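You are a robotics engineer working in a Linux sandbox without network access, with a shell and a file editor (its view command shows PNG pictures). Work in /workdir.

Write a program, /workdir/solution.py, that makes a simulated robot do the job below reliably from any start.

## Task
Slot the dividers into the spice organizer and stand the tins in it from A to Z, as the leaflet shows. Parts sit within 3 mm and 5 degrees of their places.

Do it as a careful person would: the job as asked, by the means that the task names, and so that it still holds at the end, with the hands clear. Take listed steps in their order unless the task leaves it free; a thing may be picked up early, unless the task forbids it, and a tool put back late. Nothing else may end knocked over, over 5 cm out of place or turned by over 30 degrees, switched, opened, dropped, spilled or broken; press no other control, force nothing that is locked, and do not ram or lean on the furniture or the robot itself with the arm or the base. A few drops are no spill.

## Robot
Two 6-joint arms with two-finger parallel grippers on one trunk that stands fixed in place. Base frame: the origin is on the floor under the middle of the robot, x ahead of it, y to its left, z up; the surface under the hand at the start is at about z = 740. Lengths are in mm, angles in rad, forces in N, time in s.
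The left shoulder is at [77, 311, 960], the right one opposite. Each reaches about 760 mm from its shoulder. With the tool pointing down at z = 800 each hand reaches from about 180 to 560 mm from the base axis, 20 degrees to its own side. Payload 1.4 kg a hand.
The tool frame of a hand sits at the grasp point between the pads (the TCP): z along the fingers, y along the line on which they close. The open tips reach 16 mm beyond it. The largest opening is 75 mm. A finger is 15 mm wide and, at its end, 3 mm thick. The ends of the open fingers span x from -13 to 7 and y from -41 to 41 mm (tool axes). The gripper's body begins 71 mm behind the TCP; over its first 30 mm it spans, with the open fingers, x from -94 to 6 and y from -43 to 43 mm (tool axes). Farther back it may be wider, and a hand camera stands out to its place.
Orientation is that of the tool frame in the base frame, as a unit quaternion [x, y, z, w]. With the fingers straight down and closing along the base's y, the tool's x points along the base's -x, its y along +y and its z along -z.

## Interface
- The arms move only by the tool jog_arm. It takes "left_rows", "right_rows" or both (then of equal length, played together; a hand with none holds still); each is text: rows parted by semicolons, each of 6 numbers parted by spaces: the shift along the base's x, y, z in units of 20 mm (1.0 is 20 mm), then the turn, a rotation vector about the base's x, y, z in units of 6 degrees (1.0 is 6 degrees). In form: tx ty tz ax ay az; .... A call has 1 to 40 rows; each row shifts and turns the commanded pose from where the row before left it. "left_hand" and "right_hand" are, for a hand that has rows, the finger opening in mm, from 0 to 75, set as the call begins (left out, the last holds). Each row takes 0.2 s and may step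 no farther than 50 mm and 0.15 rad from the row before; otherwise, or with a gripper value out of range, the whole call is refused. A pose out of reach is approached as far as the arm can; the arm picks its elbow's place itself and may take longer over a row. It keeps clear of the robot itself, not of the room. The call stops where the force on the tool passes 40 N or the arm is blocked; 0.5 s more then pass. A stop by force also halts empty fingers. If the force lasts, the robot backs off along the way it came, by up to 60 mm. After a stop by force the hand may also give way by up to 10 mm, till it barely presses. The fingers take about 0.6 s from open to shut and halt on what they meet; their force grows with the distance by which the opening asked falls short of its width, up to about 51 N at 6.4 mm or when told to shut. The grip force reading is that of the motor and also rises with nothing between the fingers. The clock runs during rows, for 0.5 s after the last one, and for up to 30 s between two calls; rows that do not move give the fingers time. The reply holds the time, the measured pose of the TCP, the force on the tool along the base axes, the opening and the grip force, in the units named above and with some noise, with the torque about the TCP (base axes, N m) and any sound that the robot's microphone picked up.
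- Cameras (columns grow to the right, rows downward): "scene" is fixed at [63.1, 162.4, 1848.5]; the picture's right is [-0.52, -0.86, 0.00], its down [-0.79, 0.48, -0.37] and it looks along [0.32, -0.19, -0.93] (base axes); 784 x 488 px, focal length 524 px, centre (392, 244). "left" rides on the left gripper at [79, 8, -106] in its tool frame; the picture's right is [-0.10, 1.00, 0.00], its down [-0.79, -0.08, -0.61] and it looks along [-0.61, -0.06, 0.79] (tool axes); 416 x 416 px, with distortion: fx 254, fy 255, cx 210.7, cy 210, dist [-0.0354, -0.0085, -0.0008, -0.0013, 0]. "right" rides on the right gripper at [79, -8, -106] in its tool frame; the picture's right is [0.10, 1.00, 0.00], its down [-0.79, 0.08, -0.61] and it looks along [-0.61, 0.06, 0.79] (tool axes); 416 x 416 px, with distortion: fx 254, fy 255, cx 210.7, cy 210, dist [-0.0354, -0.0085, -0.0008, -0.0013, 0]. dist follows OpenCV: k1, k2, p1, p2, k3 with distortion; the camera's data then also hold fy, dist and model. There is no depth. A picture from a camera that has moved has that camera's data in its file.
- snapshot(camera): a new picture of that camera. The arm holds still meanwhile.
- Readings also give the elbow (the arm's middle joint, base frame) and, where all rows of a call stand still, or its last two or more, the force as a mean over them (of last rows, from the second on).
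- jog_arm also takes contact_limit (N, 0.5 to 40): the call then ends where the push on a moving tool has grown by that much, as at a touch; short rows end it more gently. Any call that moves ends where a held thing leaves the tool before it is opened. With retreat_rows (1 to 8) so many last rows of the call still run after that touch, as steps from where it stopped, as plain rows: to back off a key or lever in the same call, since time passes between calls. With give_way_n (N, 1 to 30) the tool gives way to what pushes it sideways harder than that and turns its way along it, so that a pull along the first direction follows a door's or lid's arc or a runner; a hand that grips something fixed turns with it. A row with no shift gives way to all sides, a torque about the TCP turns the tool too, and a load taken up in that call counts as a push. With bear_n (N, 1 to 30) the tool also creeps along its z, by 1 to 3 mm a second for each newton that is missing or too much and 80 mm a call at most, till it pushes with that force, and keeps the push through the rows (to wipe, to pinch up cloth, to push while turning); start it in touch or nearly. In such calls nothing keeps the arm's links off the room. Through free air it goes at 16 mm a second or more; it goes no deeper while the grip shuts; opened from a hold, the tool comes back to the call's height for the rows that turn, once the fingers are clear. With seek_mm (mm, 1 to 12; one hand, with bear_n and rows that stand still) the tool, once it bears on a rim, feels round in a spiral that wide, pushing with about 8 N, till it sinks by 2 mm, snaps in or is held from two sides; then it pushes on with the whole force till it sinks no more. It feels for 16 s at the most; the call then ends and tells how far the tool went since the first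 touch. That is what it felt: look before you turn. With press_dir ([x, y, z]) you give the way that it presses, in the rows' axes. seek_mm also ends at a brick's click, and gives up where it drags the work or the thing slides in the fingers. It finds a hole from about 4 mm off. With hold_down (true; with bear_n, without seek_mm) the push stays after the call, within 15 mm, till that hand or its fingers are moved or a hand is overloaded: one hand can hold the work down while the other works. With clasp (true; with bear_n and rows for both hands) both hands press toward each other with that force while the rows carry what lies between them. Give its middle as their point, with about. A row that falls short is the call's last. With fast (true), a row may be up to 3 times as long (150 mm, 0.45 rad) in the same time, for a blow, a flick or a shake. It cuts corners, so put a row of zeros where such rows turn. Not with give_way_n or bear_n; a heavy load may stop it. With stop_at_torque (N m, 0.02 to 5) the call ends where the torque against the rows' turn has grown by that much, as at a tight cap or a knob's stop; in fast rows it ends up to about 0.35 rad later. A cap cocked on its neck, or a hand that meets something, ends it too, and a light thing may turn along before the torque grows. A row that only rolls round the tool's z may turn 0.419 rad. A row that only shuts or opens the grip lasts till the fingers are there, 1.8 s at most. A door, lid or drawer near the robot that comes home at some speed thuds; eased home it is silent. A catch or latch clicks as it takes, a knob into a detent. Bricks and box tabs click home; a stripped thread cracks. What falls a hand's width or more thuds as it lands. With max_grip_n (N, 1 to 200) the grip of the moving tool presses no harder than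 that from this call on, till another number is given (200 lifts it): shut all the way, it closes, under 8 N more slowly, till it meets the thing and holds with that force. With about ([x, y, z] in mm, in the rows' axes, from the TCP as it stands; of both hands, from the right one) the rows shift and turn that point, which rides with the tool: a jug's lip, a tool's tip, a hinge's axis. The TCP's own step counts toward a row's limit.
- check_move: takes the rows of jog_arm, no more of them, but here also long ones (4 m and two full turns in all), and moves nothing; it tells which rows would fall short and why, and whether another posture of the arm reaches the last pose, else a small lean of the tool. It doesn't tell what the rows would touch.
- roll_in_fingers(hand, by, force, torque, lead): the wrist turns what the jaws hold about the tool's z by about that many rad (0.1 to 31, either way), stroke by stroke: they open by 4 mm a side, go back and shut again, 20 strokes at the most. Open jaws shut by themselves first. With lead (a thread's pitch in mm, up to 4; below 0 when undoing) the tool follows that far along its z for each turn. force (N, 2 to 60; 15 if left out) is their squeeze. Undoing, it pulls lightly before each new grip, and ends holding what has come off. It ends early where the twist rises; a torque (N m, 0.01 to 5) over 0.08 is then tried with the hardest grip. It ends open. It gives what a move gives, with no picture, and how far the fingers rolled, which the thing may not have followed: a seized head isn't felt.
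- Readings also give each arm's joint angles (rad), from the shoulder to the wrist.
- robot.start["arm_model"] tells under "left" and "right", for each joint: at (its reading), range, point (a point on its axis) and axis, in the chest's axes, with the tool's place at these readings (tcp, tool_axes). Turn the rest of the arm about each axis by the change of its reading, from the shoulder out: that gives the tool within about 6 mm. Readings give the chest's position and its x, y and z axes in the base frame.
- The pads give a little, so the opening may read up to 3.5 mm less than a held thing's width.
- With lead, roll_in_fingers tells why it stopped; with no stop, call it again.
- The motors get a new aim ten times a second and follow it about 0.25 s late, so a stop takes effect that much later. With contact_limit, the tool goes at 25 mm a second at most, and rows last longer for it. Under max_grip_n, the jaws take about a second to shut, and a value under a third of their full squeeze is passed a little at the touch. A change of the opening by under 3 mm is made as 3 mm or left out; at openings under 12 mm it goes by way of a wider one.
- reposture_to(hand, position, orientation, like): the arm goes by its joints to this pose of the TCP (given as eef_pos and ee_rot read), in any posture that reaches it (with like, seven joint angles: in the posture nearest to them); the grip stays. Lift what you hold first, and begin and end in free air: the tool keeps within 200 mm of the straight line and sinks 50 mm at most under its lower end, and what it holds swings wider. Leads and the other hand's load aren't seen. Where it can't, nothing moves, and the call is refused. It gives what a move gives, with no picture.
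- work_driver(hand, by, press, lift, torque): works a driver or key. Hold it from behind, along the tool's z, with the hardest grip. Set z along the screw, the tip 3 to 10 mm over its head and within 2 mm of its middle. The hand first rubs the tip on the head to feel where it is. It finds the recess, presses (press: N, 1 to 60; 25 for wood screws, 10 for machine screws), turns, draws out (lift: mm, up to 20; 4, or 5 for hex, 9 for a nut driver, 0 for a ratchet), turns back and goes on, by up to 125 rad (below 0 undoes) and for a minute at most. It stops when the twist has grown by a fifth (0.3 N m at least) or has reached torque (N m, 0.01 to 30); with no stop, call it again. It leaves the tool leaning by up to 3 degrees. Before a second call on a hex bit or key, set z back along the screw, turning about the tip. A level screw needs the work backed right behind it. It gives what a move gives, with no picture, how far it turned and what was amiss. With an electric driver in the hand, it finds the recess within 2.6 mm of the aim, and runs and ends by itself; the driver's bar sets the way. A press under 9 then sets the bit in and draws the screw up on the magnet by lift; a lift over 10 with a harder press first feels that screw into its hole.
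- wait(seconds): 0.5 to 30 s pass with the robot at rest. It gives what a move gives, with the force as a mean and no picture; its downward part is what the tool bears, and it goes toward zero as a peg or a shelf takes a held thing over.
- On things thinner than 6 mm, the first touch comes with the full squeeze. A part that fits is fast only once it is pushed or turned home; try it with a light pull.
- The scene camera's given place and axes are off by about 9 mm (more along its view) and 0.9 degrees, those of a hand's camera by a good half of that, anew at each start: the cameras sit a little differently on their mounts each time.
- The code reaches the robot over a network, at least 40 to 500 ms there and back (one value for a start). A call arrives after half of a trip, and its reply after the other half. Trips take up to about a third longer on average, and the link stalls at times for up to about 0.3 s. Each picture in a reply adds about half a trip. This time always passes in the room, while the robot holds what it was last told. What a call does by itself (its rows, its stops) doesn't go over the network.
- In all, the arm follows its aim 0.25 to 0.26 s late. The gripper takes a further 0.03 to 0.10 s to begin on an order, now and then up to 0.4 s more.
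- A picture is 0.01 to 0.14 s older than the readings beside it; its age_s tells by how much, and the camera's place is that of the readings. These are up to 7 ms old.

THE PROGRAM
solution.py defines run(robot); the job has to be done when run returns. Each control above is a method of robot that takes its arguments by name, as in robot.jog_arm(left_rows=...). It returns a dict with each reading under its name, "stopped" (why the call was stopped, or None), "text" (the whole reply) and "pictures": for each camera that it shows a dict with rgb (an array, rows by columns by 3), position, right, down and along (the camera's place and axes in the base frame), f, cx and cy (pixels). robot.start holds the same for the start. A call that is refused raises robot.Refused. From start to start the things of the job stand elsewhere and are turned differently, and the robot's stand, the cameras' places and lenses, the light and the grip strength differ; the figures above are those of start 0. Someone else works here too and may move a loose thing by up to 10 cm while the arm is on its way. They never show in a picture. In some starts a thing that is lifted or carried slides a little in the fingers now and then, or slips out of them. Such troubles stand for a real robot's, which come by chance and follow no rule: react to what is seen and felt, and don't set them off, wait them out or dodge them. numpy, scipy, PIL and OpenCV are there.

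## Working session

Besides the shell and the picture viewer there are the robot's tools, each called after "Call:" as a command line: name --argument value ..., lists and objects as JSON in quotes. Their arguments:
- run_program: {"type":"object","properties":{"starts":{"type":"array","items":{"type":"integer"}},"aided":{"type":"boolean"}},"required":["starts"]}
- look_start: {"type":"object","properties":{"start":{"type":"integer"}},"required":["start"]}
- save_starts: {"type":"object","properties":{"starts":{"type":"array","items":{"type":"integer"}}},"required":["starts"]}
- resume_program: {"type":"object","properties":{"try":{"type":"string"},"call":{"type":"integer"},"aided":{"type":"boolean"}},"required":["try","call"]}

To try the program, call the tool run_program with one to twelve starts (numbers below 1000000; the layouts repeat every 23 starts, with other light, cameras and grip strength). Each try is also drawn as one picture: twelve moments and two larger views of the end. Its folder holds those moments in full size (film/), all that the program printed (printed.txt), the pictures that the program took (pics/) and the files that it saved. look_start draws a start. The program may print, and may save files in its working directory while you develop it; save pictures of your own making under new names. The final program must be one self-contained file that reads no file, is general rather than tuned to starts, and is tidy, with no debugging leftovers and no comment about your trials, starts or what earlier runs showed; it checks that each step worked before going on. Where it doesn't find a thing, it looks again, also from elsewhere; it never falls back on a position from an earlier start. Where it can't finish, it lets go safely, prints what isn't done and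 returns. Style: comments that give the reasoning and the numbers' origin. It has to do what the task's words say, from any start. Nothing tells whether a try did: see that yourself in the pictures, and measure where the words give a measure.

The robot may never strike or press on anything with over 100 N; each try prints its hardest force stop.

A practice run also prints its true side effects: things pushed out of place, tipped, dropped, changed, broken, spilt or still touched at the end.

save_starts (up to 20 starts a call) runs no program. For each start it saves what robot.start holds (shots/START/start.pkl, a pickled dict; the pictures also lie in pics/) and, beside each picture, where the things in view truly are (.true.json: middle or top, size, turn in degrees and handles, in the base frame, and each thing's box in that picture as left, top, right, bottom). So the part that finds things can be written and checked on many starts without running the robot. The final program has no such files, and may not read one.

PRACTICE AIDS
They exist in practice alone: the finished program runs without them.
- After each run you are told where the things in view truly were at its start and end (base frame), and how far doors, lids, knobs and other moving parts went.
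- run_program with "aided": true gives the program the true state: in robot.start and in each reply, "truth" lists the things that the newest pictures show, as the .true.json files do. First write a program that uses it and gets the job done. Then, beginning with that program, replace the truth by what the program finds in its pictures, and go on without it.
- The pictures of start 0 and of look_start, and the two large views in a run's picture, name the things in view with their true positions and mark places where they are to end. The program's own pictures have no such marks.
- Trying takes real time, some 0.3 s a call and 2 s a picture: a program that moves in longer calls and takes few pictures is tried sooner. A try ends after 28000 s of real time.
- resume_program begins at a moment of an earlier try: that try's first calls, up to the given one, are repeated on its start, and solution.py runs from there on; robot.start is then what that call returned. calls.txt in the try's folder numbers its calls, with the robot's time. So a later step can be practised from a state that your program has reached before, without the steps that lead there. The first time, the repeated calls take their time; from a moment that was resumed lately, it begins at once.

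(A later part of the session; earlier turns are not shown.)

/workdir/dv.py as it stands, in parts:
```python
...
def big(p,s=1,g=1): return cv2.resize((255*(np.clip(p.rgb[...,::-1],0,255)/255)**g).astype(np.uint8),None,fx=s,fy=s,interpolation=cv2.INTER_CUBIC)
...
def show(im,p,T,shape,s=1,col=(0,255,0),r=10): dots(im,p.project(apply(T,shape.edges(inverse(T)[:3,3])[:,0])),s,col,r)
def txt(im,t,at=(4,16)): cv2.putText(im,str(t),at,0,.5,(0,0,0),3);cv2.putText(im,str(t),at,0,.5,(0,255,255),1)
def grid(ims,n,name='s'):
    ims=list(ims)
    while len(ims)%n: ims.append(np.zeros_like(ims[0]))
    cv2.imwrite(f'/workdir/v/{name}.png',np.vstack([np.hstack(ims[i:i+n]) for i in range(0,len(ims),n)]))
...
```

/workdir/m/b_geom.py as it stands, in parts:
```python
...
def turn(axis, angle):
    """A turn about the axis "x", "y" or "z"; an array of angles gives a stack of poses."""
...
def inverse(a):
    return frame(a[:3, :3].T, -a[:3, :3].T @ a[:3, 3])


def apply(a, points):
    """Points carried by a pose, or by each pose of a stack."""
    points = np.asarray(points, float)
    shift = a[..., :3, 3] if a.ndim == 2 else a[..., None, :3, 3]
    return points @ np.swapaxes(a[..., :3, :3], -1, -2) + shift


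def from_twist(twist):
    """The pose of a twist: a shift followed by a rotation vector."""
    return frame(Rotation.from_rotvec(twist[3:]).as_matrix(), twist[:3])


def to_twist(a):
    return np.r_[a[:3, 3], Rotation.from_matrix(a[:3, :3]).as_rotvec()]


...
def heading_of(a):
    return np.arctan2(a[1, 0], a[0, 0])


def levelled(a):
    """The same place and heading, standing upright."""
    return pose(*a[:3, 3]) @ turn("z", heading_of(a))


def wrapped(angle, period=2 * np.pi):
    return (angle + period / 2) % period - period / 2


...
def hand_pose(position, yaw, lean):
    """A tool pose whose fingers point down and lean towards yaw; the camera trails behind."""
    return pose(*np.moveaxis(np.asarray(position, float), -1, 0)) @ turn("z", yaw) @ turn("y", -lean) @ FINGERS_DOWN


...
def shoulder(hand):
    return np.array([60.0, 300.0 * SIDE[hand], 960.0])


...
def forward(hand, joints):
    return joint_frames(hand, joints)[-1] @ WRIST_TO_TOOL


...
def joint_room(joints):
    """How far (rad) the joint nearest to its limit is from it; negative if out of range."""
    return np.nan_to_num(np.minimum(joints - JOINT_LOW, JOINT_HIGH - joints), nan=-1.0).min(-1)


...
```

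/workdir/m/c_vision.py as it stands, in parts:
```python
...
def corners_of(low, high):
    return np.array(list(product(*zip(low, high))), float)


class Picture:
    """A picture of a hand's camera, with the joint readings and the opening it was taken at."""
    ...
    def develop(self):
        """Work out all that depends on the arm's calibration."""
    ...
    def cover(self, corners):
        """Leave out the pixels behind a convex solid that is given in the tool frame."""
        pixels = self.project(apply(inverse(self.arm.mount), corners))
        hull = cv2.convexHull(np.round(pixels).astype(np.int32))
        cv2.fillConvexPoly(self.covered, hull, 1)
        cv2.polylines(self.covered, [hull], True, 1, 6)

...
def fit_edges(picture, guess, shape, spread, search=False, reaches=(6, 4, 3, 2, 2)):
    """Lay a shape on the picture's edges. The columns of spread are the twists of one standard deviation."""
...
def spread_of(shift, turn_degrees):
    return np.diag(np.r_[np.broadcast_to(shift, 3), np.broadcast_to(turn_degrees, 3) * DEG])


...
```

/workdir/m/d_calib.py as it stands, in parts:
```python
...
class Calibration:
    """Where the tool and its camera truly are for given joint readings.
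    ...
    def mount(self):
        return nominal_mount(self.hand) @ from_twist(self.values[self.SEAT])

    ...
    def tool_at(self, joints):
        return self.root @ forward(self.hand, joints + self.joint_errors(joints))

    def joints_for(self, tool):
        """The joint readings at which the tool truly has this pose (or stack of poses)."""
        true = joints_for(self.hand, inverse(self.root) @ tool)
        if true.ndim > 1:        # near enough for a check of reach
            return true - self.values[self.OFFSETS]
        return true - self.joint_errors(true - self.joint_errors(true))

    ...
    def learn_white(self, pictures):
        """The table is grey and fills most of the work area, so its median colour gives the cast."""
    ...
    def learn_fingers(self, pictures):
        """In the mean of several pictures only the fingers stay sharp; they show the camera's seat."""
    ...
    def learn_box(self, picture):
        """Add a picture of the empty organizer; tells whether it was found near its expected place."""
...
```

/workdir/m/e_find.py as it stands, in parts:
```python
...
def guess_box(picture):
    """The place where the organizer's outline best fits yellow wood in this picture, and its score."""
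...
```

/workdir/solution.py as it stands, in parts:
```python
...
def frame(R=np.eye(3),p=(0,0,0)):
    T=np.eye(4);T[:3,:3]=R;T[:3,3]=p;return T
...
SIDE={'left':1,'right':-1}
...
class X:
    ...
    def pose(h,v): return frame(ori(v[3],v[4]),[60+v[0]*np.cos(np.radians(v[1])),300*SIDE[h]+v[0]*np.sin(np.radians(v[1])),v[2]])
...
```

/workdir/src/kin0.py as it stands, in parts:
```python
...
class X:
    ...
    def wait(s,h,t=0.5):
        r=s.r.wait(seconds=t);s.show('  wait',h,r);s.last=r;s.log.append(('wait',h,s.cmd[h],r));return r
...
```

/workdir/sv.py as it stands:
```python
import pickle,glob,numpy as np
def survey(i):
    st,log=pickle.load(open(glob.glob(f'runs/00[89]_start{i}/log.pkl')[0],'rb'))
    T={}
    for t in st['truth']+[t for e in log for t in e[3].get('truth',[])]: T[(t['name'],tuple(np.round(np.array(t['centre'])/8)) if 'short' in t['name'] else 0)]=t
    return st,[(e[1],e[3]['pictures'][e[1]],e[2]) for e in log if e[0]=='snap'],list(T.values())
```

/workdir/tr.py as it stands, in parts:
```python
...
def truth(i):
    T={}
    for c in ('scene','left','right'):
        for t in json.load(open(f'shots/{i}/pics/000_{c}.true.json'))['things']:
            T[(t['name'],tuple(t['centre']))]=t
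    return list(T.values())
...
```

View /workdir/v/s.png

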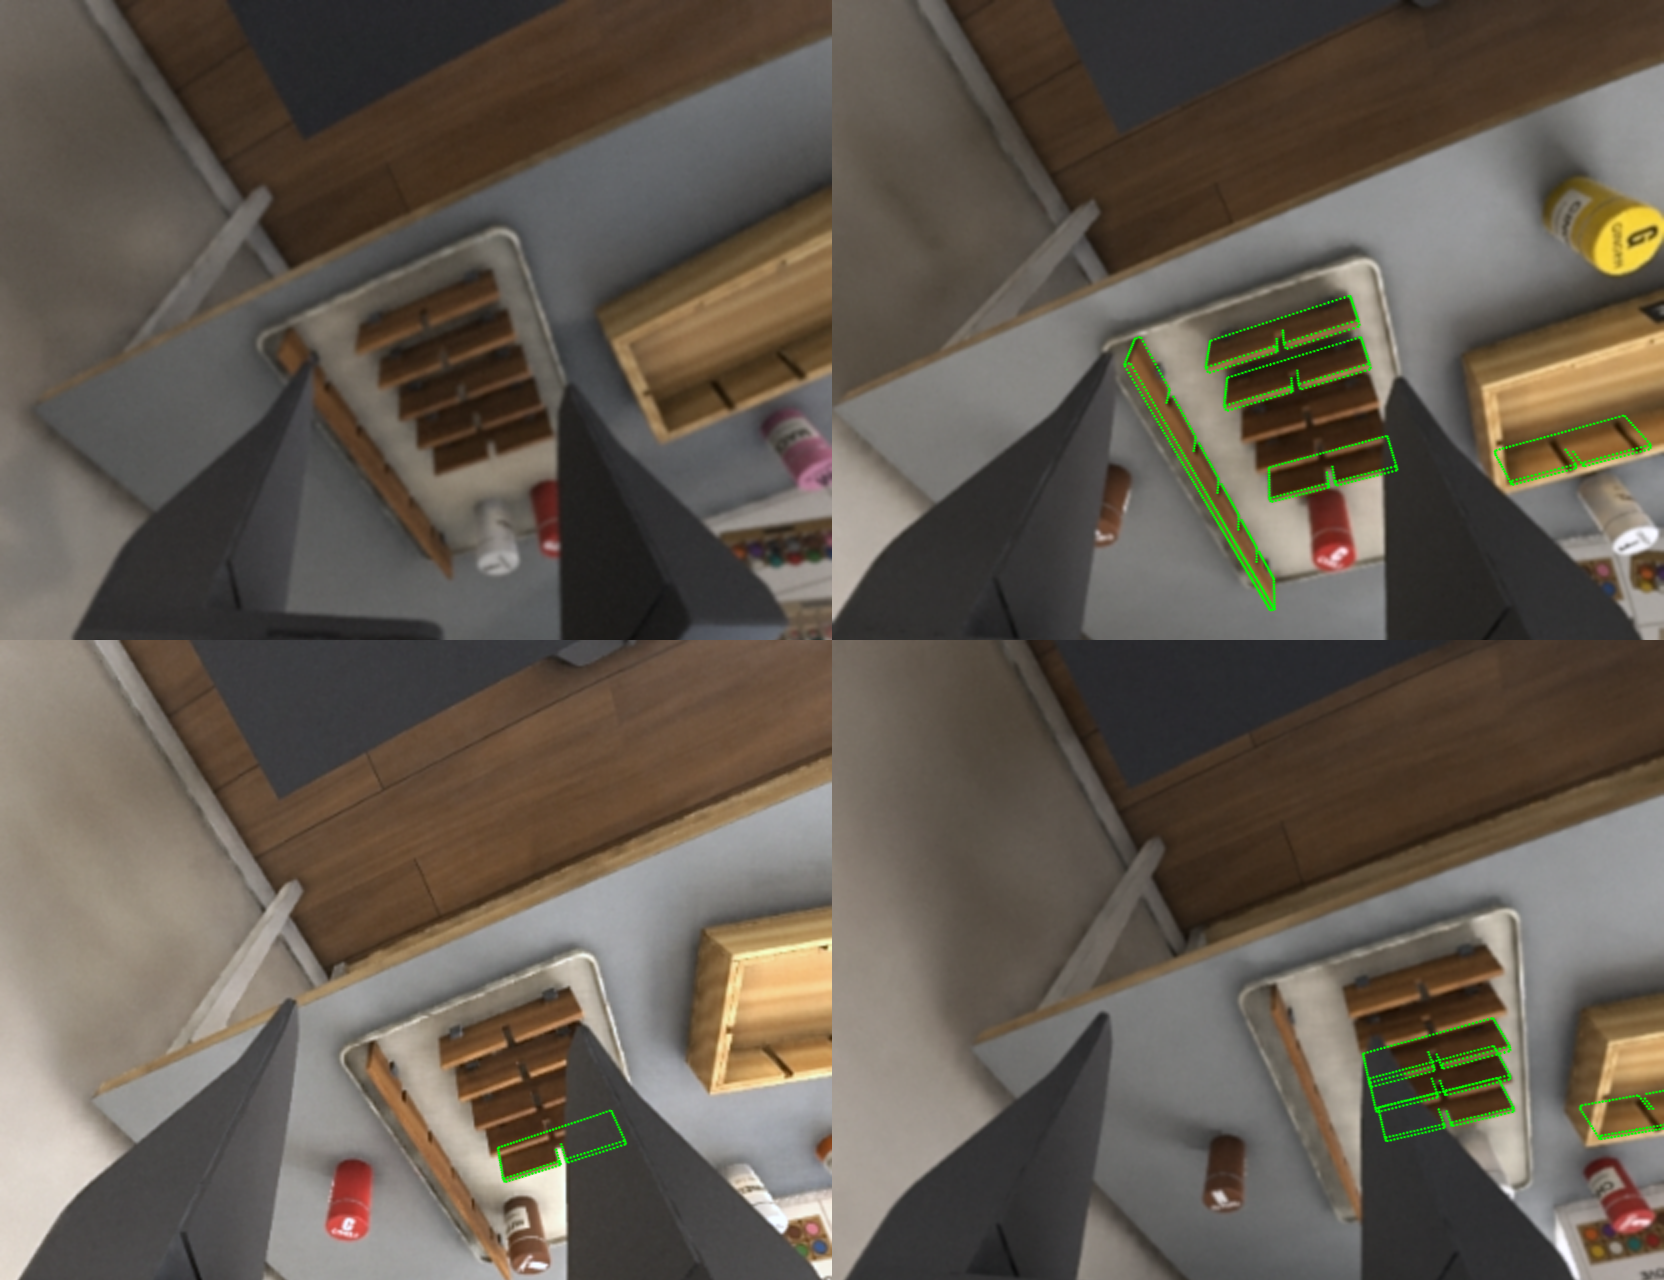

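```bash
cd /workdir && cat > m/f_motion.py <<'E'


# ---------------------------------------------------------------- moving an arm

class Trouble(Exception):
    """A step did not go as planned; the caller looks again and decides what to do."""


def between(start, end, shift_step, turn_step=4 * DEG):
    """Poses on the straight way from start (left out) to end."""
    shift, rotation = end[:3, 3] - start[:3, 3], to_twist(inverse(start) @ end)[3:]
    count = int(max(1, np.ceil(np.linalg.norm(shift) / shift_step), np.ceil(np.linalg.norm(rotation) / turn_step)))
    return [pose(*shift * k) @ start @ from_twist(np.r_[0, 0, 0, rotation * k]) for k in np.linspace(0, 1, count + 1)[1:]]


class Arm(Calibration):
    """One arm. All poses are true ones; the calibration turns them into what the motors are told."""

    def __init__(self, robot, hand):
        super().__init__(hand)
        self.robot, self.reply = robot, robot.start
        self.command = self.reading          # rows count from the last command, not from the reading

    @property
    def reading(self):
        return frame(Rotation.from_quat(self.reply[self.hand + "_ee_rot"]).as_matrix(), self.reply[self.hand + "_eef_pos"])

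    @property
    def tool(self):
        """Where the tool has got to."""
        return self.tool_at(joints_for(self.hand, self.reading))

    @property
    def aim(self):
        """Where the tool was last told to be."""
        return self.tool_at(joints_for(self.hand, self.command))

    @property
    def opening(self):
        return self.reply[self.hand + "_gripper_width"]

    @property
    def force(self):
        return np.array(self.reply[self.hand + "_force"])

    def look(self):
        return Picture(self, self.robot.snapshot(camera=self.hand)["pictures"][self.hand], self.opening)

    def play(self, path, rest=0, opening=None, **options):
        """Go through a list of joint readings, then rest for some rows. Tells why it stopped early, if it did."""
        if not np.isfinite(path).all():
            raise Trouble(f"the {self.hand} arm cannot reach")
        commands = [self.command] + [forward(self.hand, joints) for joints in path]
        commands += commands[-1:] * rest
        if opening is not None:
            options[self.hand + "_hand"] = float(opening)
        for first in range(0, len(commands) - 1, 40):
            part = commands[first:first + 41]
            rows = [np.r_[(b[:3, 3] - a[:3, 3]) / 20, to_twist(b @ inverse(a))[3:] / (6 * DEG)]
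                    for a, b in zip(part, part[1:])]
            text = "; ".join(" ".join(f"{value:.5f}" for value in row) for row in rows)
            self.reply = self.robot.jog_arm(**{self.hand + "_rows": text}, **options)
            if self.reply["stopped"]:
                self.command = self.reading
                return self.reply["stopped"]
            self.command = part[-1]
        return None

    def slide(self, *goals, step=15.0, **options):
        """Go to each of the tool poses in a straight line."""
        stops = [self.aim, *goals]
        return self.play([self.joints_for(at) for a, b in zip(stops, stops[1:]) for at in between(a, b, step)], **options)

    def swing(self, goal, **options):
        """Go to a tool pose by turning all joints evenly, which never leaves their ranges; it starts and ends softly."""
        start, end = joints_for(self.hand, self.command), self.joints_for(goal)
        if not np.isfinite(end).all():
            raise Trouble(f"the {self.hand} arm cannot reach")
        for count in range(1, 200):
            share = np.linspace(0, 1, count + 1)[:, None]
            path = start + (end - start) * (share - np.sin(2 * np.pi * share) / (3 * np.pi))
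            tools = forward(self.hand, path)
            steps = np.abs([to_twist(inverse(a) @ b) for a, b in zip(tools, tools[1:])])
            if np.linalg.norm(steps[:, :3], axis=1).max() < 40 and np.linalg.norm(steps[:, 3:], axis=1).max() < 0.14:
                return self.play(path[1:], **options)

    def grip(self, opening, **options):
        return self.play([], rest=5, opening=opening, **options)

    def polar(self, radius, inward, z, lean):
        """A tool pose that faces away from the shoulder; inward is its heading towards the other arm, in degrees."""
        yaw = -SIDE[self.hand] * inward * DEG
        position = shoulder(self.hand) * [1, 1, 0] + [radius * np.cos(yaw), radius * np.sin(yaw), z]
        return hand_pose(position, yaw, lean * DEG)
E
cat > m/z_dev.py <<'E'


# ================================================================ development only
import pickle, time
np.set_printoptions(precision=2, suppress=True, linewidth=170)
LOG = []
def say(*a):
    with open("log.txt", "a") as f: print(*a, file=f)
def tw(T): return to_twist(T) * [1, 1, 1, 57.3, 57.3, 57.3]
def tpose(t): return pose(t['centre'][0], t['centre'][1], t['foot_top_z'][0]) @ turn('z', t['yaw'] * DEG)
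_look = Arm.look
def look(self, tag=""):
    r = self.robot.snapshot(camera=self.hand)
    p = Picture(self, r["pictures"][self.hand], self.opening); p.truth = r.get("truth"); p.index = len(LOG)
    LOG.append(dict(hand=self.hand, data=r["pictures"][self.hand], opening=self.opening, truth=r.get("truth"), tag=tag,
                    cal=(self.values.copy(), self.base.copy(), self.white.copy(), self.box_guess.copy())))
    return p
Arm.look = look
def save_log(): pickle.dump(LOG, open("log.pkl", "wb"))
E
cat > x1.py <<'E'
def setup(robot):
    arms={h:Arm(robot,h) for h in SIDE}
    for a in arms.values(): a.swing(a.polar(250,-45,970,0))
    a=arms['right'];P=[]
    for v in ((190,-30,1000,0),(190,30,1000,0),(330,28,1020,10),(430,22,1020,25),(430,-2,1020,25),(330,-22,1020,10)):
        a.swing(a.polar(*v),rest=3);P.append(a.look('survey'))
    a.learn_white(P);[p.develop() for p in P];a.learn_fingers(P);[p.develop() for p in P]
    G=[guess_box(p) for p in P];order=np.argsort([-g[0] for g in G]);a.box_guess=G[order[0]][1]
    for k in order:
        if G[k][0]>130: a.learn_box(P[k])
    c=a.box[:3,3];rad=np.arctan2(*(c-shoulder('right'))[1::-1])
    for dy,lean,z in ((-50,0,900),(50,0,920),(0,30,900),(70,25,890),(-60,20,900)):
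        for extra in range(0,40,5):
            yaw=rad+dy*DEG;l=(lean+extra)*DEG
            back=(z-780+106*np.cos(l)-79*np.sin(l))*np.tan(l+17*DEG)-106*np.sin(l)-79*np.cos(l)
            T=hand_pose([c[0]-back*np.cos(yaw),c[1]-back*np.sin(yaw),z],yaw,l)
            if joint_room(a.joints_for(T))>0.08:
                a.swing(T,rest=3);say('cal',dy,lean+extra,a.learn_box(a.look('cal')),a.box_fits[-1][1].share);break
    say(a.values[:10]/DEG,a.values[10:])
    return a
def run(robot):
    try: main(robot)
    finally: save_log()
def main(robot):
    a=setup(robot)
    T=robot.start['truth'];O=tpose(T[0]);B=a.box
    if abs(wrapped(heading_of(B)-heading_of(O)))>1.5: B=B@turn('z',np.pi)
    a.base=O@inverse(B);say('base',tw(a.base))
    D=[tpose(t) for t in T if 'short' in t['name']]
    mid=D[2]
    if mid[1,0]<0: mid=mid@turn('z',np.pi)
    for k in (-1,1):
        a.swing(mid@hand_pose([60,25*k,140],0,0),rest=3);a.look('rack')
    d=D[2]
    if d[1,0]<0: d=d@turn('z',np.pi)
    lean=10*DEG
    G=hand_pose([0,0,36],0,lean)
    a.swing(d@pose(z=55)@G,rest=3,opening=22)
    p=a.look('pre');f=fit_edges(p,inverse(p.camera)@d,SHORT_SHAPE,spread_of((5,4,2),(.4,.4,2)),search=True)
    m=p.camera@f.pose;say('div',tw(inverse(d)@m),f.share,f.support);d=levelled(m)
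    a.slide(d@pose(z=15)@G,d@G,step=8,rest=3)
    p=a.look('at');f=fit_edges(p,inverse(p.camera)@d,SHORT_SHAPE,spread_of((3,3,2),(.4,.4,2)))
    say('at',tw(inverse(d)@p.camera@f.pose),f.share,'tool',tw(inverse(d@G)@p.tool))
    a.grip(0);say('grip',a.opening,a.reply['right_finger_force'],a.force)
    a.look('gripped')
    a.slide(d@pose(z=10)@G,step=3,rest=0);say('lift',a.opening,a.force,tw(inverse(a.aim)@a.tool))
    a.slide(d@pose(z=80)@G,rest=3)
    p=a.look('held');f=fit_edges(p,inverse(a.mount)@inverse(G),SHORT_SHAPE,spread_of((3,1,2),(.5,2,.7)))
    H=a.mount@f.pose;say('held',tw(G@H),f.share,f.support)
    S=O@pose(0,0,BOX_FLOOR)@turn('z',np.pi/2)
    if S[0,0]<0: S=S@turn('z',np.pi)
    rel=inverse(O)@S
    a.swing(S@pose(z=80)@inverse(H),rest=3)
    for z in (60,46):
        a.slide(S@pose(z=z)@inverse(H),step=8,rest=4)
        p=a.look('over');p.cover(apply(H,corners_of((-57,-3,0),(57,3,40))))
        f=fit_edges(p,inverse(p.camera)@O,EMPTY_BOX,spread_of((4,4,2),(.5,.5,1)),search=z==60)
        O=p.camera@f.pose;S=O@rel;say('box',f.share,f.support,'div in slot',tw(inverse(S)@p.tool@H))
    pickle.dump((a.values,a.base,a.white,a.box_guess,a.command,H,O,rel),open('state.pkl','wb'))
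E
cat > mk.sh <<'E'
#!/bin/bash
# mk.sh extra.py : development build
cd /workdir; cat m/[a-y]_*.py m/z_dev.py "$@" > solution.py
E
chmod +x mk.sh; ./mk.sh x1.py
```

```text
(no output)
```

Call:
run_program --starts '[0]' --aided true

```text
start 0: the program ran to its end; ended at 77 s after 42 calls; force stops 0; side effects: spices short2 is still touched; picture: runs/010_start0/film.png
truly, at the start (base frame, mm): spice organizer middle [408.0, -143.0, 764.0], turned 99.0 degrees; short divider middle [307.0, -440.0, 764.0], turned -90.0 degrees; short divider middle [343.0, -440.0, 764.0], turned -90.0 degrees; short divider middle [379.0, -440.0, 764.0], turned -90.0 degrees; short divider middle [415.0, -440.0, 764.0], turned -90.0 degrees; short divider middle [451.0, -440.0, 764.0], turned -90.0 degrees; long divider middle [449.0, -548.0, 764.0], turned 0.0 degrees; anise tin middle [682.0, 105.0, 775.0], turned 100.0 degrees; basil tin middle [567.0, 232.0, 779.0], turned -173.0 degrees; chili tin middle [563.0, -414.0, 779.0], turned 144.0 degrees; dill tin middle [417.0, 188.0, 779.0], turned 39.0 degrees; fennel tin middle [564.0, -478.0, 779.0], turned -171.0 degrees; ginger tin middle [312.0, 164.0, 779.0], turned -142.0 degrees; mace tin middle [572.0, -181.0, 775.0], turned -56.0 degrees; nutmeg tin middle [584.0, -336.0, 775.0], turned 97.0 degrees; oregano tin middle [566.0, 397.0, 775.0], turned 159.0 degrees
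truly, at the end (base frame, mm): spice organizer middle [408.0, -143.0, 764.0], turned 99.0 degrees; short divider middle [307.0, -440.0, 764.0], turned -90.0 degrees; short divider middle [343.0, -440.0, 764.0], turned -90.0 degrees; short divider middle [406.0, -143.0, 815.0], turned -171.0 degrees; long divider middle [449.0, -548.0, 764.0], turned 0.0 degrees; anise tin middle [682.0, 105.0, 775.0], turned 100.0 degrees; basil tin middle [567.0, 232.0, 779.0], turned -173.0 degrees; chili tin middle [563.0, -414.0, 779.0], turned 144.0 degrees; dill tin middle [417.0, 188.0, 779.0], turned 39.0 degrees; fennel tin middle [564.0, -478.0, 779.0], turned -171.0 degrees; ginger tin middle [312.0, 164.0, 779.0], turned -142.0 degrees; mace tin middle [572.0, -181.0, 775.0], turned -56.0 degrees; nutmeg tin middle [584.0, -336.0, 775.0], turned 97.0 degrees; oregano tin middle [566.0, 397.0, 775.0], turned 159.0 degrees; pepper tin middle [721.0, 281.0, 775.0], turned 160.0 degrees; sumac tin middle [562.0, 331.0, 775.0], turned 85.0 degrees
```

```bash
cd /workdir && cat runs/010_start0/log.txt; tail -5 runs/010_start0/calls.txt | cut -c1-200; cat >> dv.py <<'E'
def load(run):
    d=glob.glob(f'/workdir/runs/{run}*')[0];out=[]
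    for e in pickle.load(open(d+'/log.pkl','rb')):
        c=Calibration(e['hand']);c.values,c.base,c.white,c.box_guess=e['cal']
        p=Picture(c,e['data'],e['opening']);p.truth=e['truth'];p.tag=e['tag'];p.e=e;out.append(p)
    return out
E
cat > pv.py <<'E'
from dv import *
P=load(sys.argv[1]);idx=eval(sys.argv[2]);s=float(sys.argv[3]) if len(sys.argv)>3 else 1
ims=[]
for i in idx:
    im=big(P[i],s)[:int(330*s)];txt(im,f'{i} {P[i].tag}');ims.append(im)
grid(ims,min(len(ims),int(1900/416/s)))
E
python pv.py 010 'range(-8,0)' 1.5
```

```text
cal -50 0 True 0.5572781517744096
cal 50 0 True 0.5842162013563125
cal 0 30 True 0.6193243964153916
cal 70 25 True 0.5060399429387914
cal -60 20 True 0.6309255653850625
[ 0.04 -2.08  0.78 -2.45 -0.77 -0.17  0.15  0.08  0.41  0.47] [ -2.91   1.86  -7.1    0.01   0.     0.01   2.33   0.43 -13.26  -0.02]
base [-6.06 -0.82  0.    0.    0.    0.43]
div [ 1.84 -1.11 -0.23  0.22  0.03  0.45] 0.3804373940887529 57.06560911331293
at [ 1.21 -0.47 -0.75  0.22 -0.    0.18] 0.27129229513220887 tool [ 0.06  0.82  0.29  0.12  0.19 -0.  ]
grip 4.4 50.5 [0.3 0.3 0.3]
lift 4.4 [ 0.6  0.5 -0.9] [ 0.21 -0.82  1.96  0.16  0.36 -0.16]
held [ 0.26  0.28  0.21 -0.11  0.67 -0.02] 0.7157350932951501 44.3755757842993
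box 0.5769878169319819 270.6072861410995 div in slot [-0.5   0.5  59.59  0.05 -0.21  0.02]
box 0.5950576242967323 245.75879883455042 div in slot [-1.    0.21 45.83  0.05 -0.2   0.04]
38 73.1 s jog_arm
39 75.1 s jog_arm
40 75.2 s snapshot
41 77.2 s jog_arm
42 77.3 s snapshot
```

View /workdir/v/s.png

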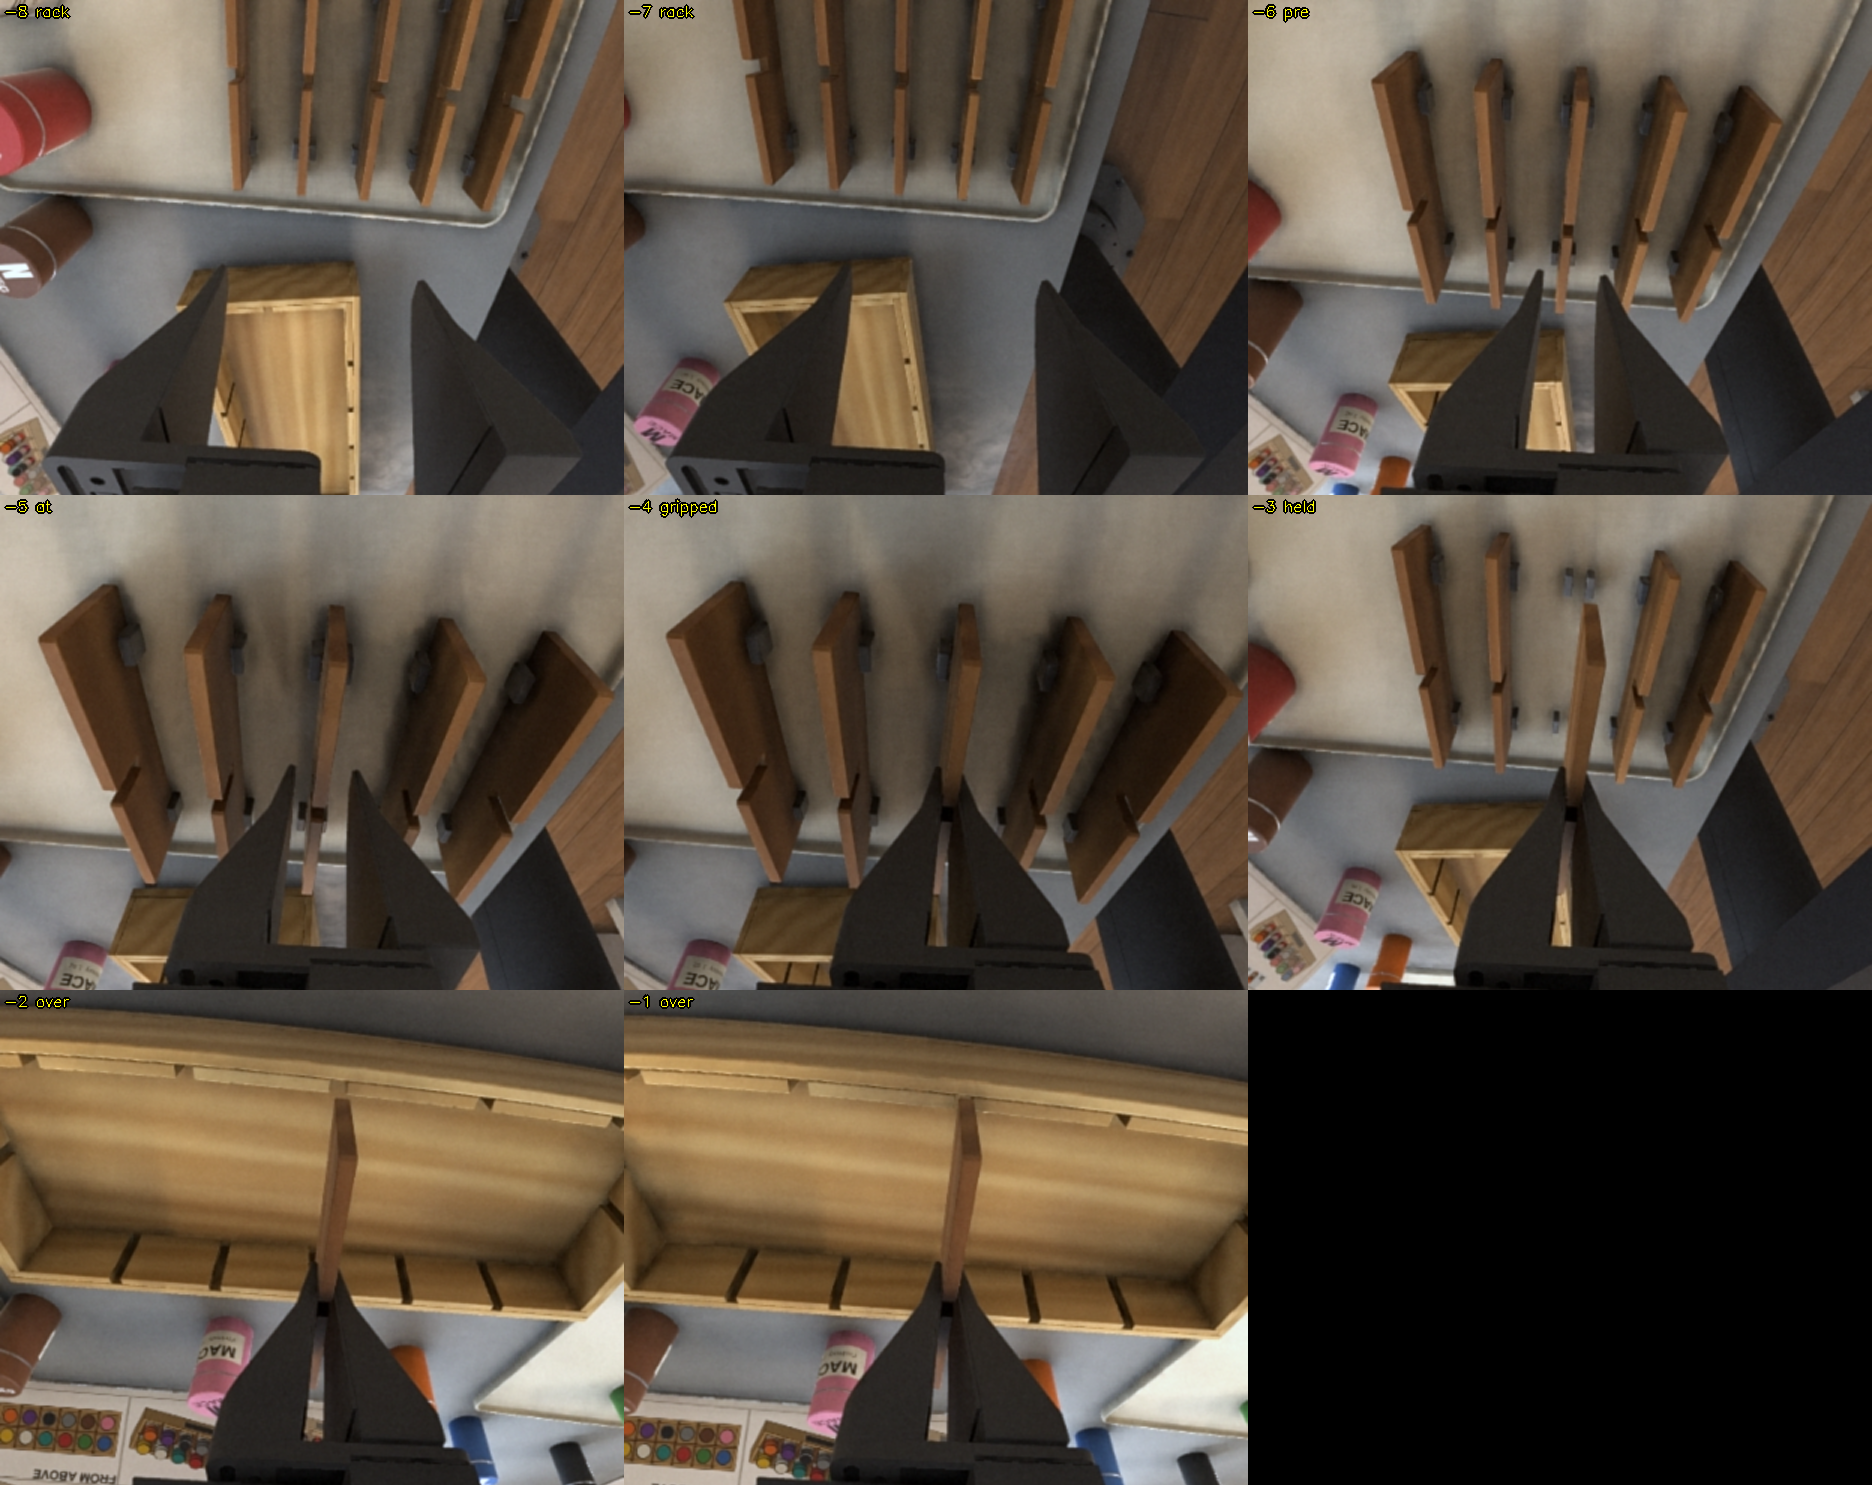

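```bash
cd /workdir && cat > t16.py <<'E'
from dv import *
P=load('010');v,base,white,bg,cmd,H,O,rel=pickle.load(open('runs/010_start0/state.pkl','rb'))
ims=[]
for p in (P[-1],P[-3]):
    im=big(p,4);show(im,p,inverse(p.arm.mount)@H,SHORT_SHAPE,4,(255,255,0),14)
    if p is P[-1]: show(im,p,inverse(p.camera)@O,EMPTY_BOX,4,r=14)
    ims.append(im[20:1100,500:1400])
grid(ims,2)
print(tw(O));print([t for t in P[-1].truth if 'div' in t['name']])
for p in P[-8:]:
    t=[t for t in p.truth if 'short' in t['name']];print(p.tag,p.tool[:3,3],[(x['centre'],x['foot_top_z'],x['tilt']) for x in t if abs(x['centre'][0]-379)<3 or x['centre'][2]>770])
E
python t16.py
```

```text
[ 407.2  -141.89  740.27    0.48    0.33   99.1 ]
[{'name': 'short divider', 'centre': [307.0, -440.0, 764.0], 'size': [113.0, 5.0, 40.0], 'yaw': -90.0, 'tilt': 0, 'foot_top_z': [744.0, 784.0]}, {'name': 'short divider', 'centre': [343.0, -440.0, 764.0], 'size': [113.0, 5.0, 40.0], 'yaw': -90.0, 'tilt': 0, 'foot_top_z': [744.0, 784.0]}, {'name': 'short divider', 'centre': [406.0, -143.0, 815.0], 'size': [113.0, 5.0, 40.0], 'yaw': -171.0, 'tilt': 1, 'foot_top_z': [794.0, 836.0]}, {'name': 'short divider', 'centre': [415.0, -440.0, 764.0], 'size': [113.0, 5.0, 40.0], 'yaw': -90.0, 'tilt': 0, 'foot_top_z': [744.0, 784.0]}, {'name': 'short divider', 'centre': [451.0, -440.0, 764.0], 'size': [113.0, 5.0, 40.0], 'yaw': -90.0, 'tilt': 0, 'foot_top_z': [744.0, 784.0]}, {'name': 'long divider', 'centre': [449.0, -548.0, 764.0], 'size': [333.0, 5.0, 40.0], 'yaw': 0.0, 'tilt': 0, 'foot_top_z': [744.0, 784.0]}]
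rack [ 404.53 -379.    883.37] [([379.0, -440.0, 764.0], [744.0, 784.0], 0)]
rack [ 354.3  -379.57  882.01] [([379.0, -440.0, 764.0], [744.0, 784.0], 0)]
pre [ 379.37 -439.96  834.76] [([379.0, -440.0, 764.0], [744.0, 784.0], 0)]
at [ 379.28 -438.18  779.48] [([379.0, -440.0, 764.0], [744.0, 784.0], 0)]
gripped [ 380.09 -437.91  779.53] [([379.0, -440.0, 764.0], [744.0, 784.0], 1)]
held [ 378.94 -437.61  856.33] [([378.0, -439.0, 841.0], [821.0, 861.0], 1)]
over [ 407.01 -142.53  842.27] [([407.0, -143.0, 829.0], [808.0, 849.0], 1)]
over [ 406.23 -142.43  828.89] [([406.0, -143.0, 815.0], [794.0, 836.0], 1)]
```

View /workdir/v/s.png

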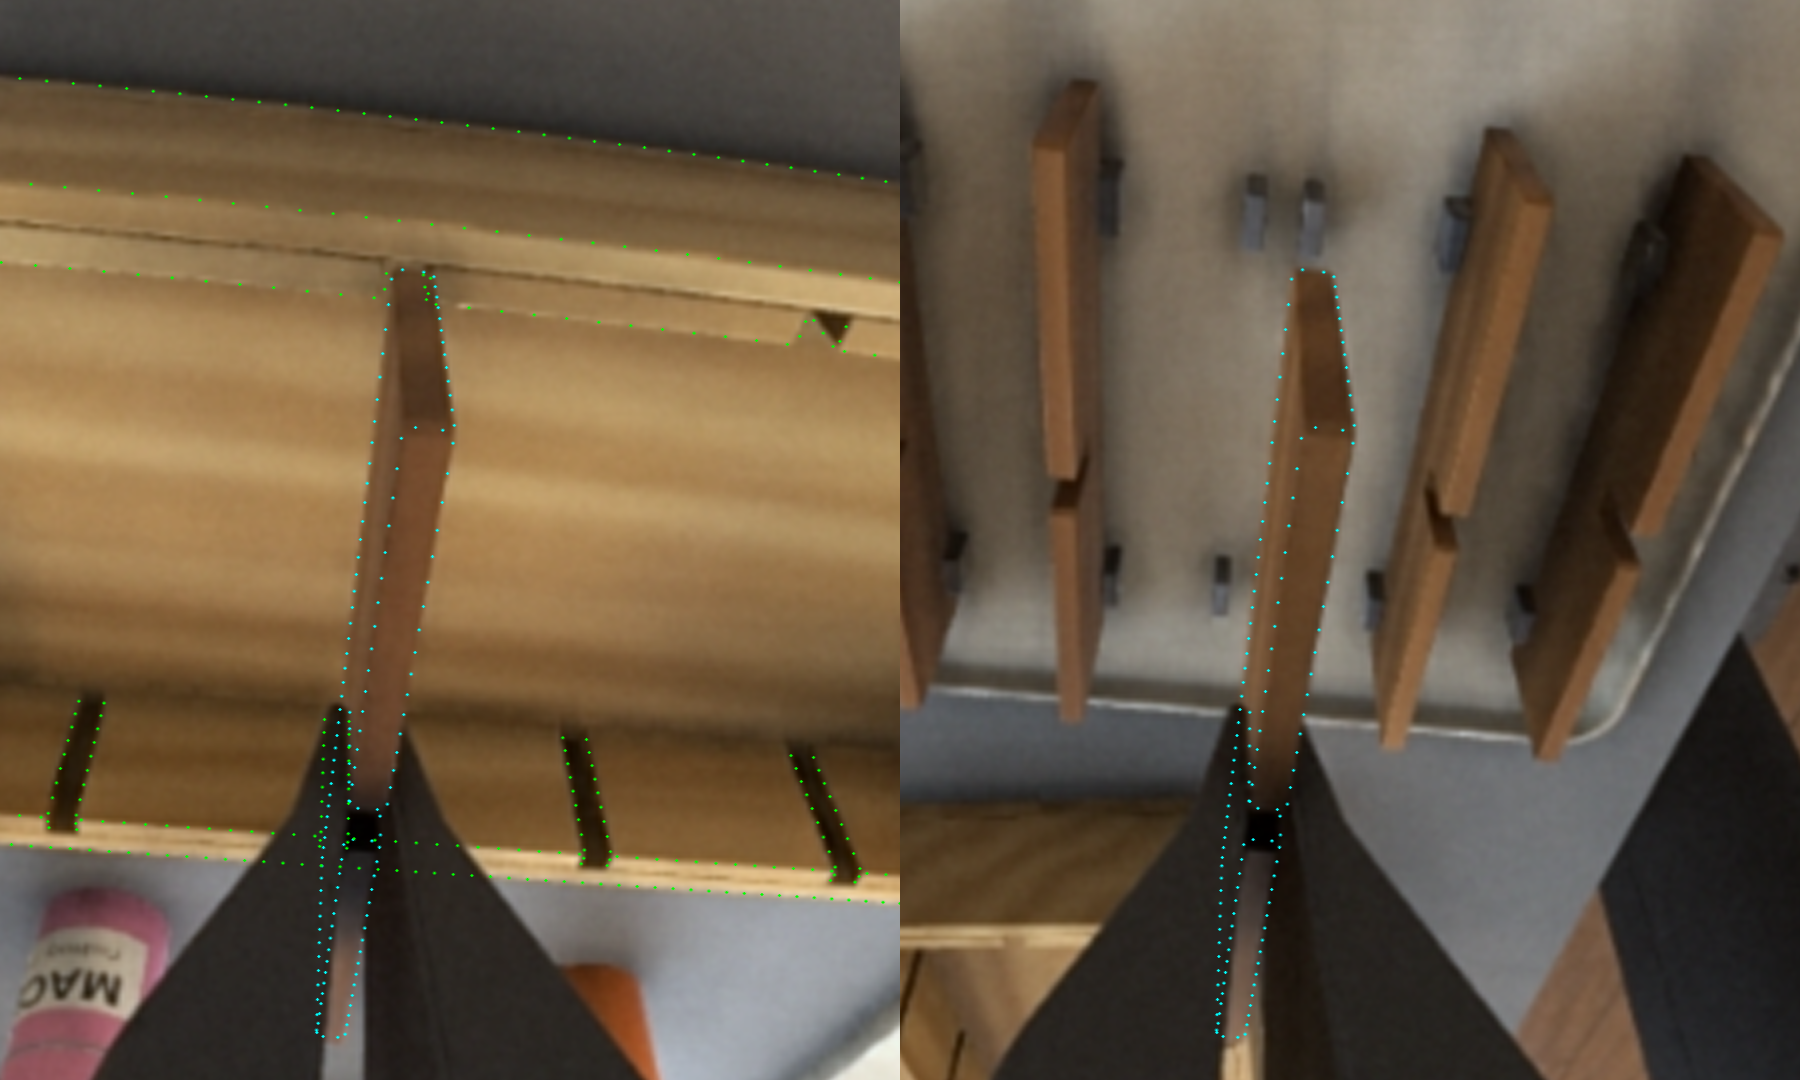

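```bash
cd /workdir && cat > x2.py <<'E'
def run(robot):
    try: main(robot)
    finally: save_log()
def main(robot):
    a=Arm(robot,'right')
    a.values,a.base,a.white,a.box_guess,a.command,H,O,rel=pickle.load(open('/workdir/runs/010_start0/state.pkl','rb'))
    S=O@rel@pose(z=BOX_RIM-BOX_FLOOR)
    def go(x,y,z,step=3,rest=3,**k):
        st=a.slide(S@pose(x,y,z)@inverse(H),step=step,rest=rest,**k)
        say((x,y,z),tw(inverse(S)@a.tool@H),S[:3,:3].T@a.force,st or '')
    say('free small steps')
    for y in (0,0.3,0.6,0.9,1.2,0.9,0.6,0.3,0,0): go(0,y,5)
    for x in (0.3,0.6,0.9,1.2,0.9,0.6,0.3,0): go(x,0,5)
    say('press on rim')
    for z in (5,3,2,1,0,-1,-2,-3,-4,-5,-6,-6): go(0,6,z)
    a.reply=robot.wait(seconds=3);say('wait',tw(inverse(S)@a.tool@H),a.force)
    go(0,6,-4)
    say('slide')
    for y in np.arange(5,-6,-1.): go(0,y,-4,step=0.5,rest=1)
    p=a.look('end');say(p.truth[0])
E
./mk.sh x2.py
```

```text
(no output)
```

Call:
resume_program --try "010_start0" --call 41 --aided true

```text
start 0: the program ran to its end; ended at 141 s after 44 calls; force stops 0; side effects: spices short2 is still touched; picture: runs/011_start0/film.png
truly, at the start (base frame, mm): spice organizer middle [408.0, -143.0, 764.0], turned 99.0 degrees; short divider middle [307.0, -440.0, 764.0], turned -90.0 degrees; short divider middle [343.0, -440.0, 764.0], turned -90.0 degrees; short divider middle [379.0, -440.0, 764.0], turned -90.0 degrees; short divider middle [415.0, -440.0, 764.0], turned -90.0 degrees; short divider middle [451.0, -440.0, 764.0], turned -90.0 degrees; long divider middle [449.0, -548.0, 764.0], turned 0.0 degrees; anise tin middle [682.0, 105.0, 775.0], turned 100.0 degrees; basil tin middle [567.0, 232.0, 779.0], turned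 -173.0 degrees; chili tin middle [563.0, -414.0, 779.0], turned 144.0 degrees; dill tin middle [417.0, 188.0, 779.0], turned 39.0 degrees; fennel tin middle [564.0, -478.0, 779.0], turned -171.0 degrees; ginger tin middle [312.0, 164.0, 779.0], turned -142.0 degrees; mace tin middle [572.0, -181.0, 775.0], turned -56.0 degrees; nutmeg tin middle [584.0, -336.0, 775.0], turned 97.0 degrees; oregano tin middle [566.0, 397.0, 775.0], turned 159.0 degrees
truly, at the end (base frame, mm): spice organizer middle [408.0, -143.0, 764.0], turned 99.0 degrees; short divider middle [307.0, -440.0, 764.0], turned -90.0 degrees; short divider middle [343.0, -440.0, 764.0], turned -90.0 degrees; short divider middle [405.0, -140.0, 809.0], turned -172.0 degrees; long divider middle [449.0, -548.0, 764.0], turned 0.0 degrees; anise tin middle [682.0, 105.0, 775.0], turned 100.0 degrees; basil tin middle [567.0, 232.0, 779.0], turned -173.0 degrees; chili tin middle [563.0, -414.0, 779.0], turned 144.0 degrees; dill tin middle [417.0, 188.0, 779.0], turned 39.0 degrees; fennel tin middle [564.0, -478.0, 779.0], turned -171.0 degrees; ginger tin middle [312.0, 164.0, 779.0], turned -142.0 degrees; mace tin middle [572.0, -181.0, 775.0], turned -56.0 degrees; nutmeg tin middle [584.0, -336.0, 775.0], turned 97.0 degrees; oregano tin middle [566.0, 397.0, 775.0], turned 159.0 degrees; pepper tin middle [721.0, 281.0, 775.0], turned 160.0 degrees; sumac tin middle [562.0, 331.0, 775.0], turned 85.0 degrees
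```

```bash
cd /workdir && cat runs/011_start0/log.txt
```

```text
free small steps
(0, 0, 5) [ 0.06  0.23  4.9  -0.12 -0.28  0.19] [-0.55 -0.93 -0.6 ] 
(0, 0.3, 5) [ 0.15  0.22  4.9  -0.12 -0.28  0.19] [-1.9  -0.51  0.08] 
(0, 0.6, 5) [ 0.92  0.88  5.11 -0.01 -0.4   0.2 ] [-1.8  -0.42  0.69] 
(0, 0.9, 5) [ 0.92  0.88  5.11 -0.01 -0.4   0.2 ] [-1.98 -0.39 -0.92] 
(0, 1.2, 5) [ 0.93  0.99  5.11 -0.01 -0.4   0.2 ] [-0.95 -0.86  0.39] 
(0, 0.9, 5) [ 0.5   1.46  5.01 -0.01 -0.4   0.2 ] [0.55 0.32 0.6 ] 
(0, 0.6, 5) [ 1.46  1.11  5.01  0.   -0.4   0.09] [-2.07  0.33 -0.12] 
(0, 0.3, 5) [ 0.81  0.59  5.09  0.01 -0.29  0.09] [ 0.64  0.2  -0.49] 
(0, 0, 5) [ 0.81  0.59  4.99  0.01 -0.29  0.09] [ 1.   -0.06  0.01] 
(0, 0, 5) [ 0.81  0.59  4.99  0.01 -0.29  0.09] [ 0.48 -0.18 -0.7 ] 
(0.3, 0, 5) [ 0.81  0.59  4.99  0.01 -0.29  0.09] [ 1.18  1.03 -0.69] 
(0.6, 0, 5) [ 0.71  0.61  4.99  0.01 -0.29  0.09] [ 0.01 -0.   -1.1 ] 
(0.9, 0, 5) [ 1.26  0.22  5.09  0.02 -0.29 -0.02] [-2.33  0.57 -1.02] 
(1.2, 0, 5) [ 2.92  0.78  5.19  0.01 -0.39 -0.03] [-2.07 -0.28 -0.12] 
(0.9, 0, 5) [ 1.5   0.21  4.16 -0.09 -0.16 -0.03] [ 1.51 -0.04 -0.19] 
(0.6, 0, 5) [ 1.5   0.21  4.06 -0.09 -0.16 -0.03] [0.75 0.28 0.01] 
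(0.3, 0, 5) [ 1.41  0.23  4.06 -0.09 -0.16 -0.03] [1.16 0.32 0.51] 
(0, 0, 5) [-0.2   0.07  4.66 -0.08 -0.06 -0.03] [-0.95  0.35 -0.41] 
press on rim
(0, 6, 5) [ 0.4   6.61  5.05  0.02 -0.29  0.2 ] [-2.73 -1.28 -0.52] 
(0, 6, 3) [ 0.14  6.95  3.01  0.05 -0.06  0.09] [-0.45 -0.23  1.1 ] 
(0, 6, 2) [-0.4   6.41  1.5   0.06  0.05  0.1 ] [ 0.76 -0.93  0.51] 
(0, 6, 1) [-0.82  6.27  0.62  0.06  0.05  0.1 ] [ 0.79 -0.13  0.41] 
(0, 6, 0) [-0.54  6.74 -0.09  0.06  0.05  0.1 ] [ 0.31 -0.56  0.3 ] 
(0, 6, -1) [ 0.    6.34 -0.39  0.06  0.06  0.1 ] [-2.39 -0.33  0.88] 
(0, 6, -2) [-0.3   6.5  -1.86  0.05 -0.06  0.09] [ 0.28 -1.26  2.51] 
(0, 6, -3) [-0.16  5.85 -1.98  0.06  0.05  0.1 ] [-1.82  0.19  3.08] 
(0, 6, -4) [-0.49  6.72 -2.2   0.07  0.17  0.1 ] [ 0.53 -0.18  5.01] 
(0, 6, -5) [-0.44  6.62 -2.67  0.06  0.05  0.1 ] [1.89 0.11 6.02] 
(0, 6, -6) [-0.36  5.78 -2.77  0.06  0.05  0.1 ] [2.63 0.5  9.12] 
(0, 6, -6) [-0.36  5.78 -2.77  0.06  0.05  0.1 ] [3.29 1.4  7.83] 
wait [-0.46  5.8  -2.87  0.06  0.05  0.1 ] [2.2 0.9 7.7]
(0, 6, -4) [-0.25  5.87 -2.67  0.06  0.05  0.1 ] [-2.11 -0.98  2.98] 
slide
(0, np.float64(5.0), -4) [-0.23  5.35 -2.57  0.05  0.05  0.1 ] [1.74 0.43 5.21] 
(0, np.float64(4.0), -4) [-0.23  5.35 -2.57  0.05  0.05  0.1 ] [0.7  0.2  4.91] 
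(0, np.float64(3.0), -4) [-0.19  4.6  -2.33  0.18 -0.06 -0.13] [2.92 0.85 5.52] 
(0, np.float64(2.0), -4) [-0.22  4.4  -2.33  0.18 -0.06 -0.13] [2.51 1.43 5.42] 
(0, np.float64(1.0), -4) [ 0.01  4.05 -2.52  0.52 -0.09 -0.2 ] [1.97 1.21 5.01] 
(0, np.float64(0.0), -4) [-0.04  3.79 -2.4   0.76 -0.11 -0.29] [2.32 2.17 5.52] 
(0, np.float64(-1.0), -4) [-0.29  3.27 -2.61  0.89 -0.   -0.39] [-0.06  1.13  4.1 ] 
(0, np.float64(-2.0), -4) [-0.38  3.29 -2.61  0.89 -0.   -0.39] [2.65 1.   5.12] 
(0, np.float64(-3.0), -4) [-0.03  2.3  -2.71  0.87 -0.   -0.28] [-1.48  1.05  2.78] 
(0, np.float64(-4.0), -4) [-0.14  2.07 -2.82  0.99  0.1  -0.26] [1.39 0.69 4.41] 
(0, np.float64(-5.0), -4) [-0.18  1.15 -2.92  0.97  0.1  -0.15] [-0.98  0.97  2.59] 
{'name': 'spice organizer', 'centre': [408.0, -143.0, 764.0], 'size': [344.0, 124.0, 49.0], 'yaw': 99.0, 'tilt': 0, 'foot_top_z': [740.0, 789.0]}
```

```bash
cd /workdir && cat > x2.py <<'E'
def run(robot):
    try: main(robot)
    finally: save_log()
def main(robot):
    a=Arm(robot,'right')
    a.values,a.base,a.white,a.box_guess,a.command,H,O,rel=pickle.load(open('/workdir/runs/010_start0/state.pkl','rb'))
    rng=np.random.default_rng(0)
    for trial in range(8):
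        S=O@rel@pose(z=BOX_RIM-BOX_FLOOR)
        a.slide(S@pose(z=4)@inverse(H),rest=3)
        p=a.look('over')
        f=fit_edges(p,inverse(a.mount)@H,SHORT_SHAPE,spread_of((2,.5,1),(.3,1.5,.5)));H2=a.mount@f.pose
        p.cover(apply(H2,corners_of((-57,-3,0),(57,3,40))))
        f=fit_edges(p,inverse(p.camera)@O,EMPTY_BOX,spread_of((4,4,2),(.5,.5,1)),search=True)
        O2=p.camera@f.pose;say('moved',tw(inverse(O)@O2),'slipped',tw(inverse(H)@H2));O=O2;H=H2
        S=O@rel@pose(z=BOX_RIM-BOX_FLOOR)
        e=rng.normal(size=3)*[.5,.5,.2]
        a.slide(S@pose(e[0],e[1],0)@turn('z',e[2]*DEG)@inverse(H),rest=3)
        say('start',tw(inverse(S)@a.tool@H))
        t=a.reply['clock']
        st=a.play([],rest=3,bear_n=8,seek_mm=3,press_dir=[0,0,-1])
        say('   end',tw(inverse(S)@a.tool@H),a.force,st,'%.1f'%(a.reply['clock']-t),a.reply['text'][:330] if trial<3 else '')
        a.command=a.reading
        D=a.tool@H;a.slide(pose(z=S[2,3]+5-D[2,3])@a.tool,step=5,rest=2)
E
./mk.sh x2.py
```

```text
(no output)
```

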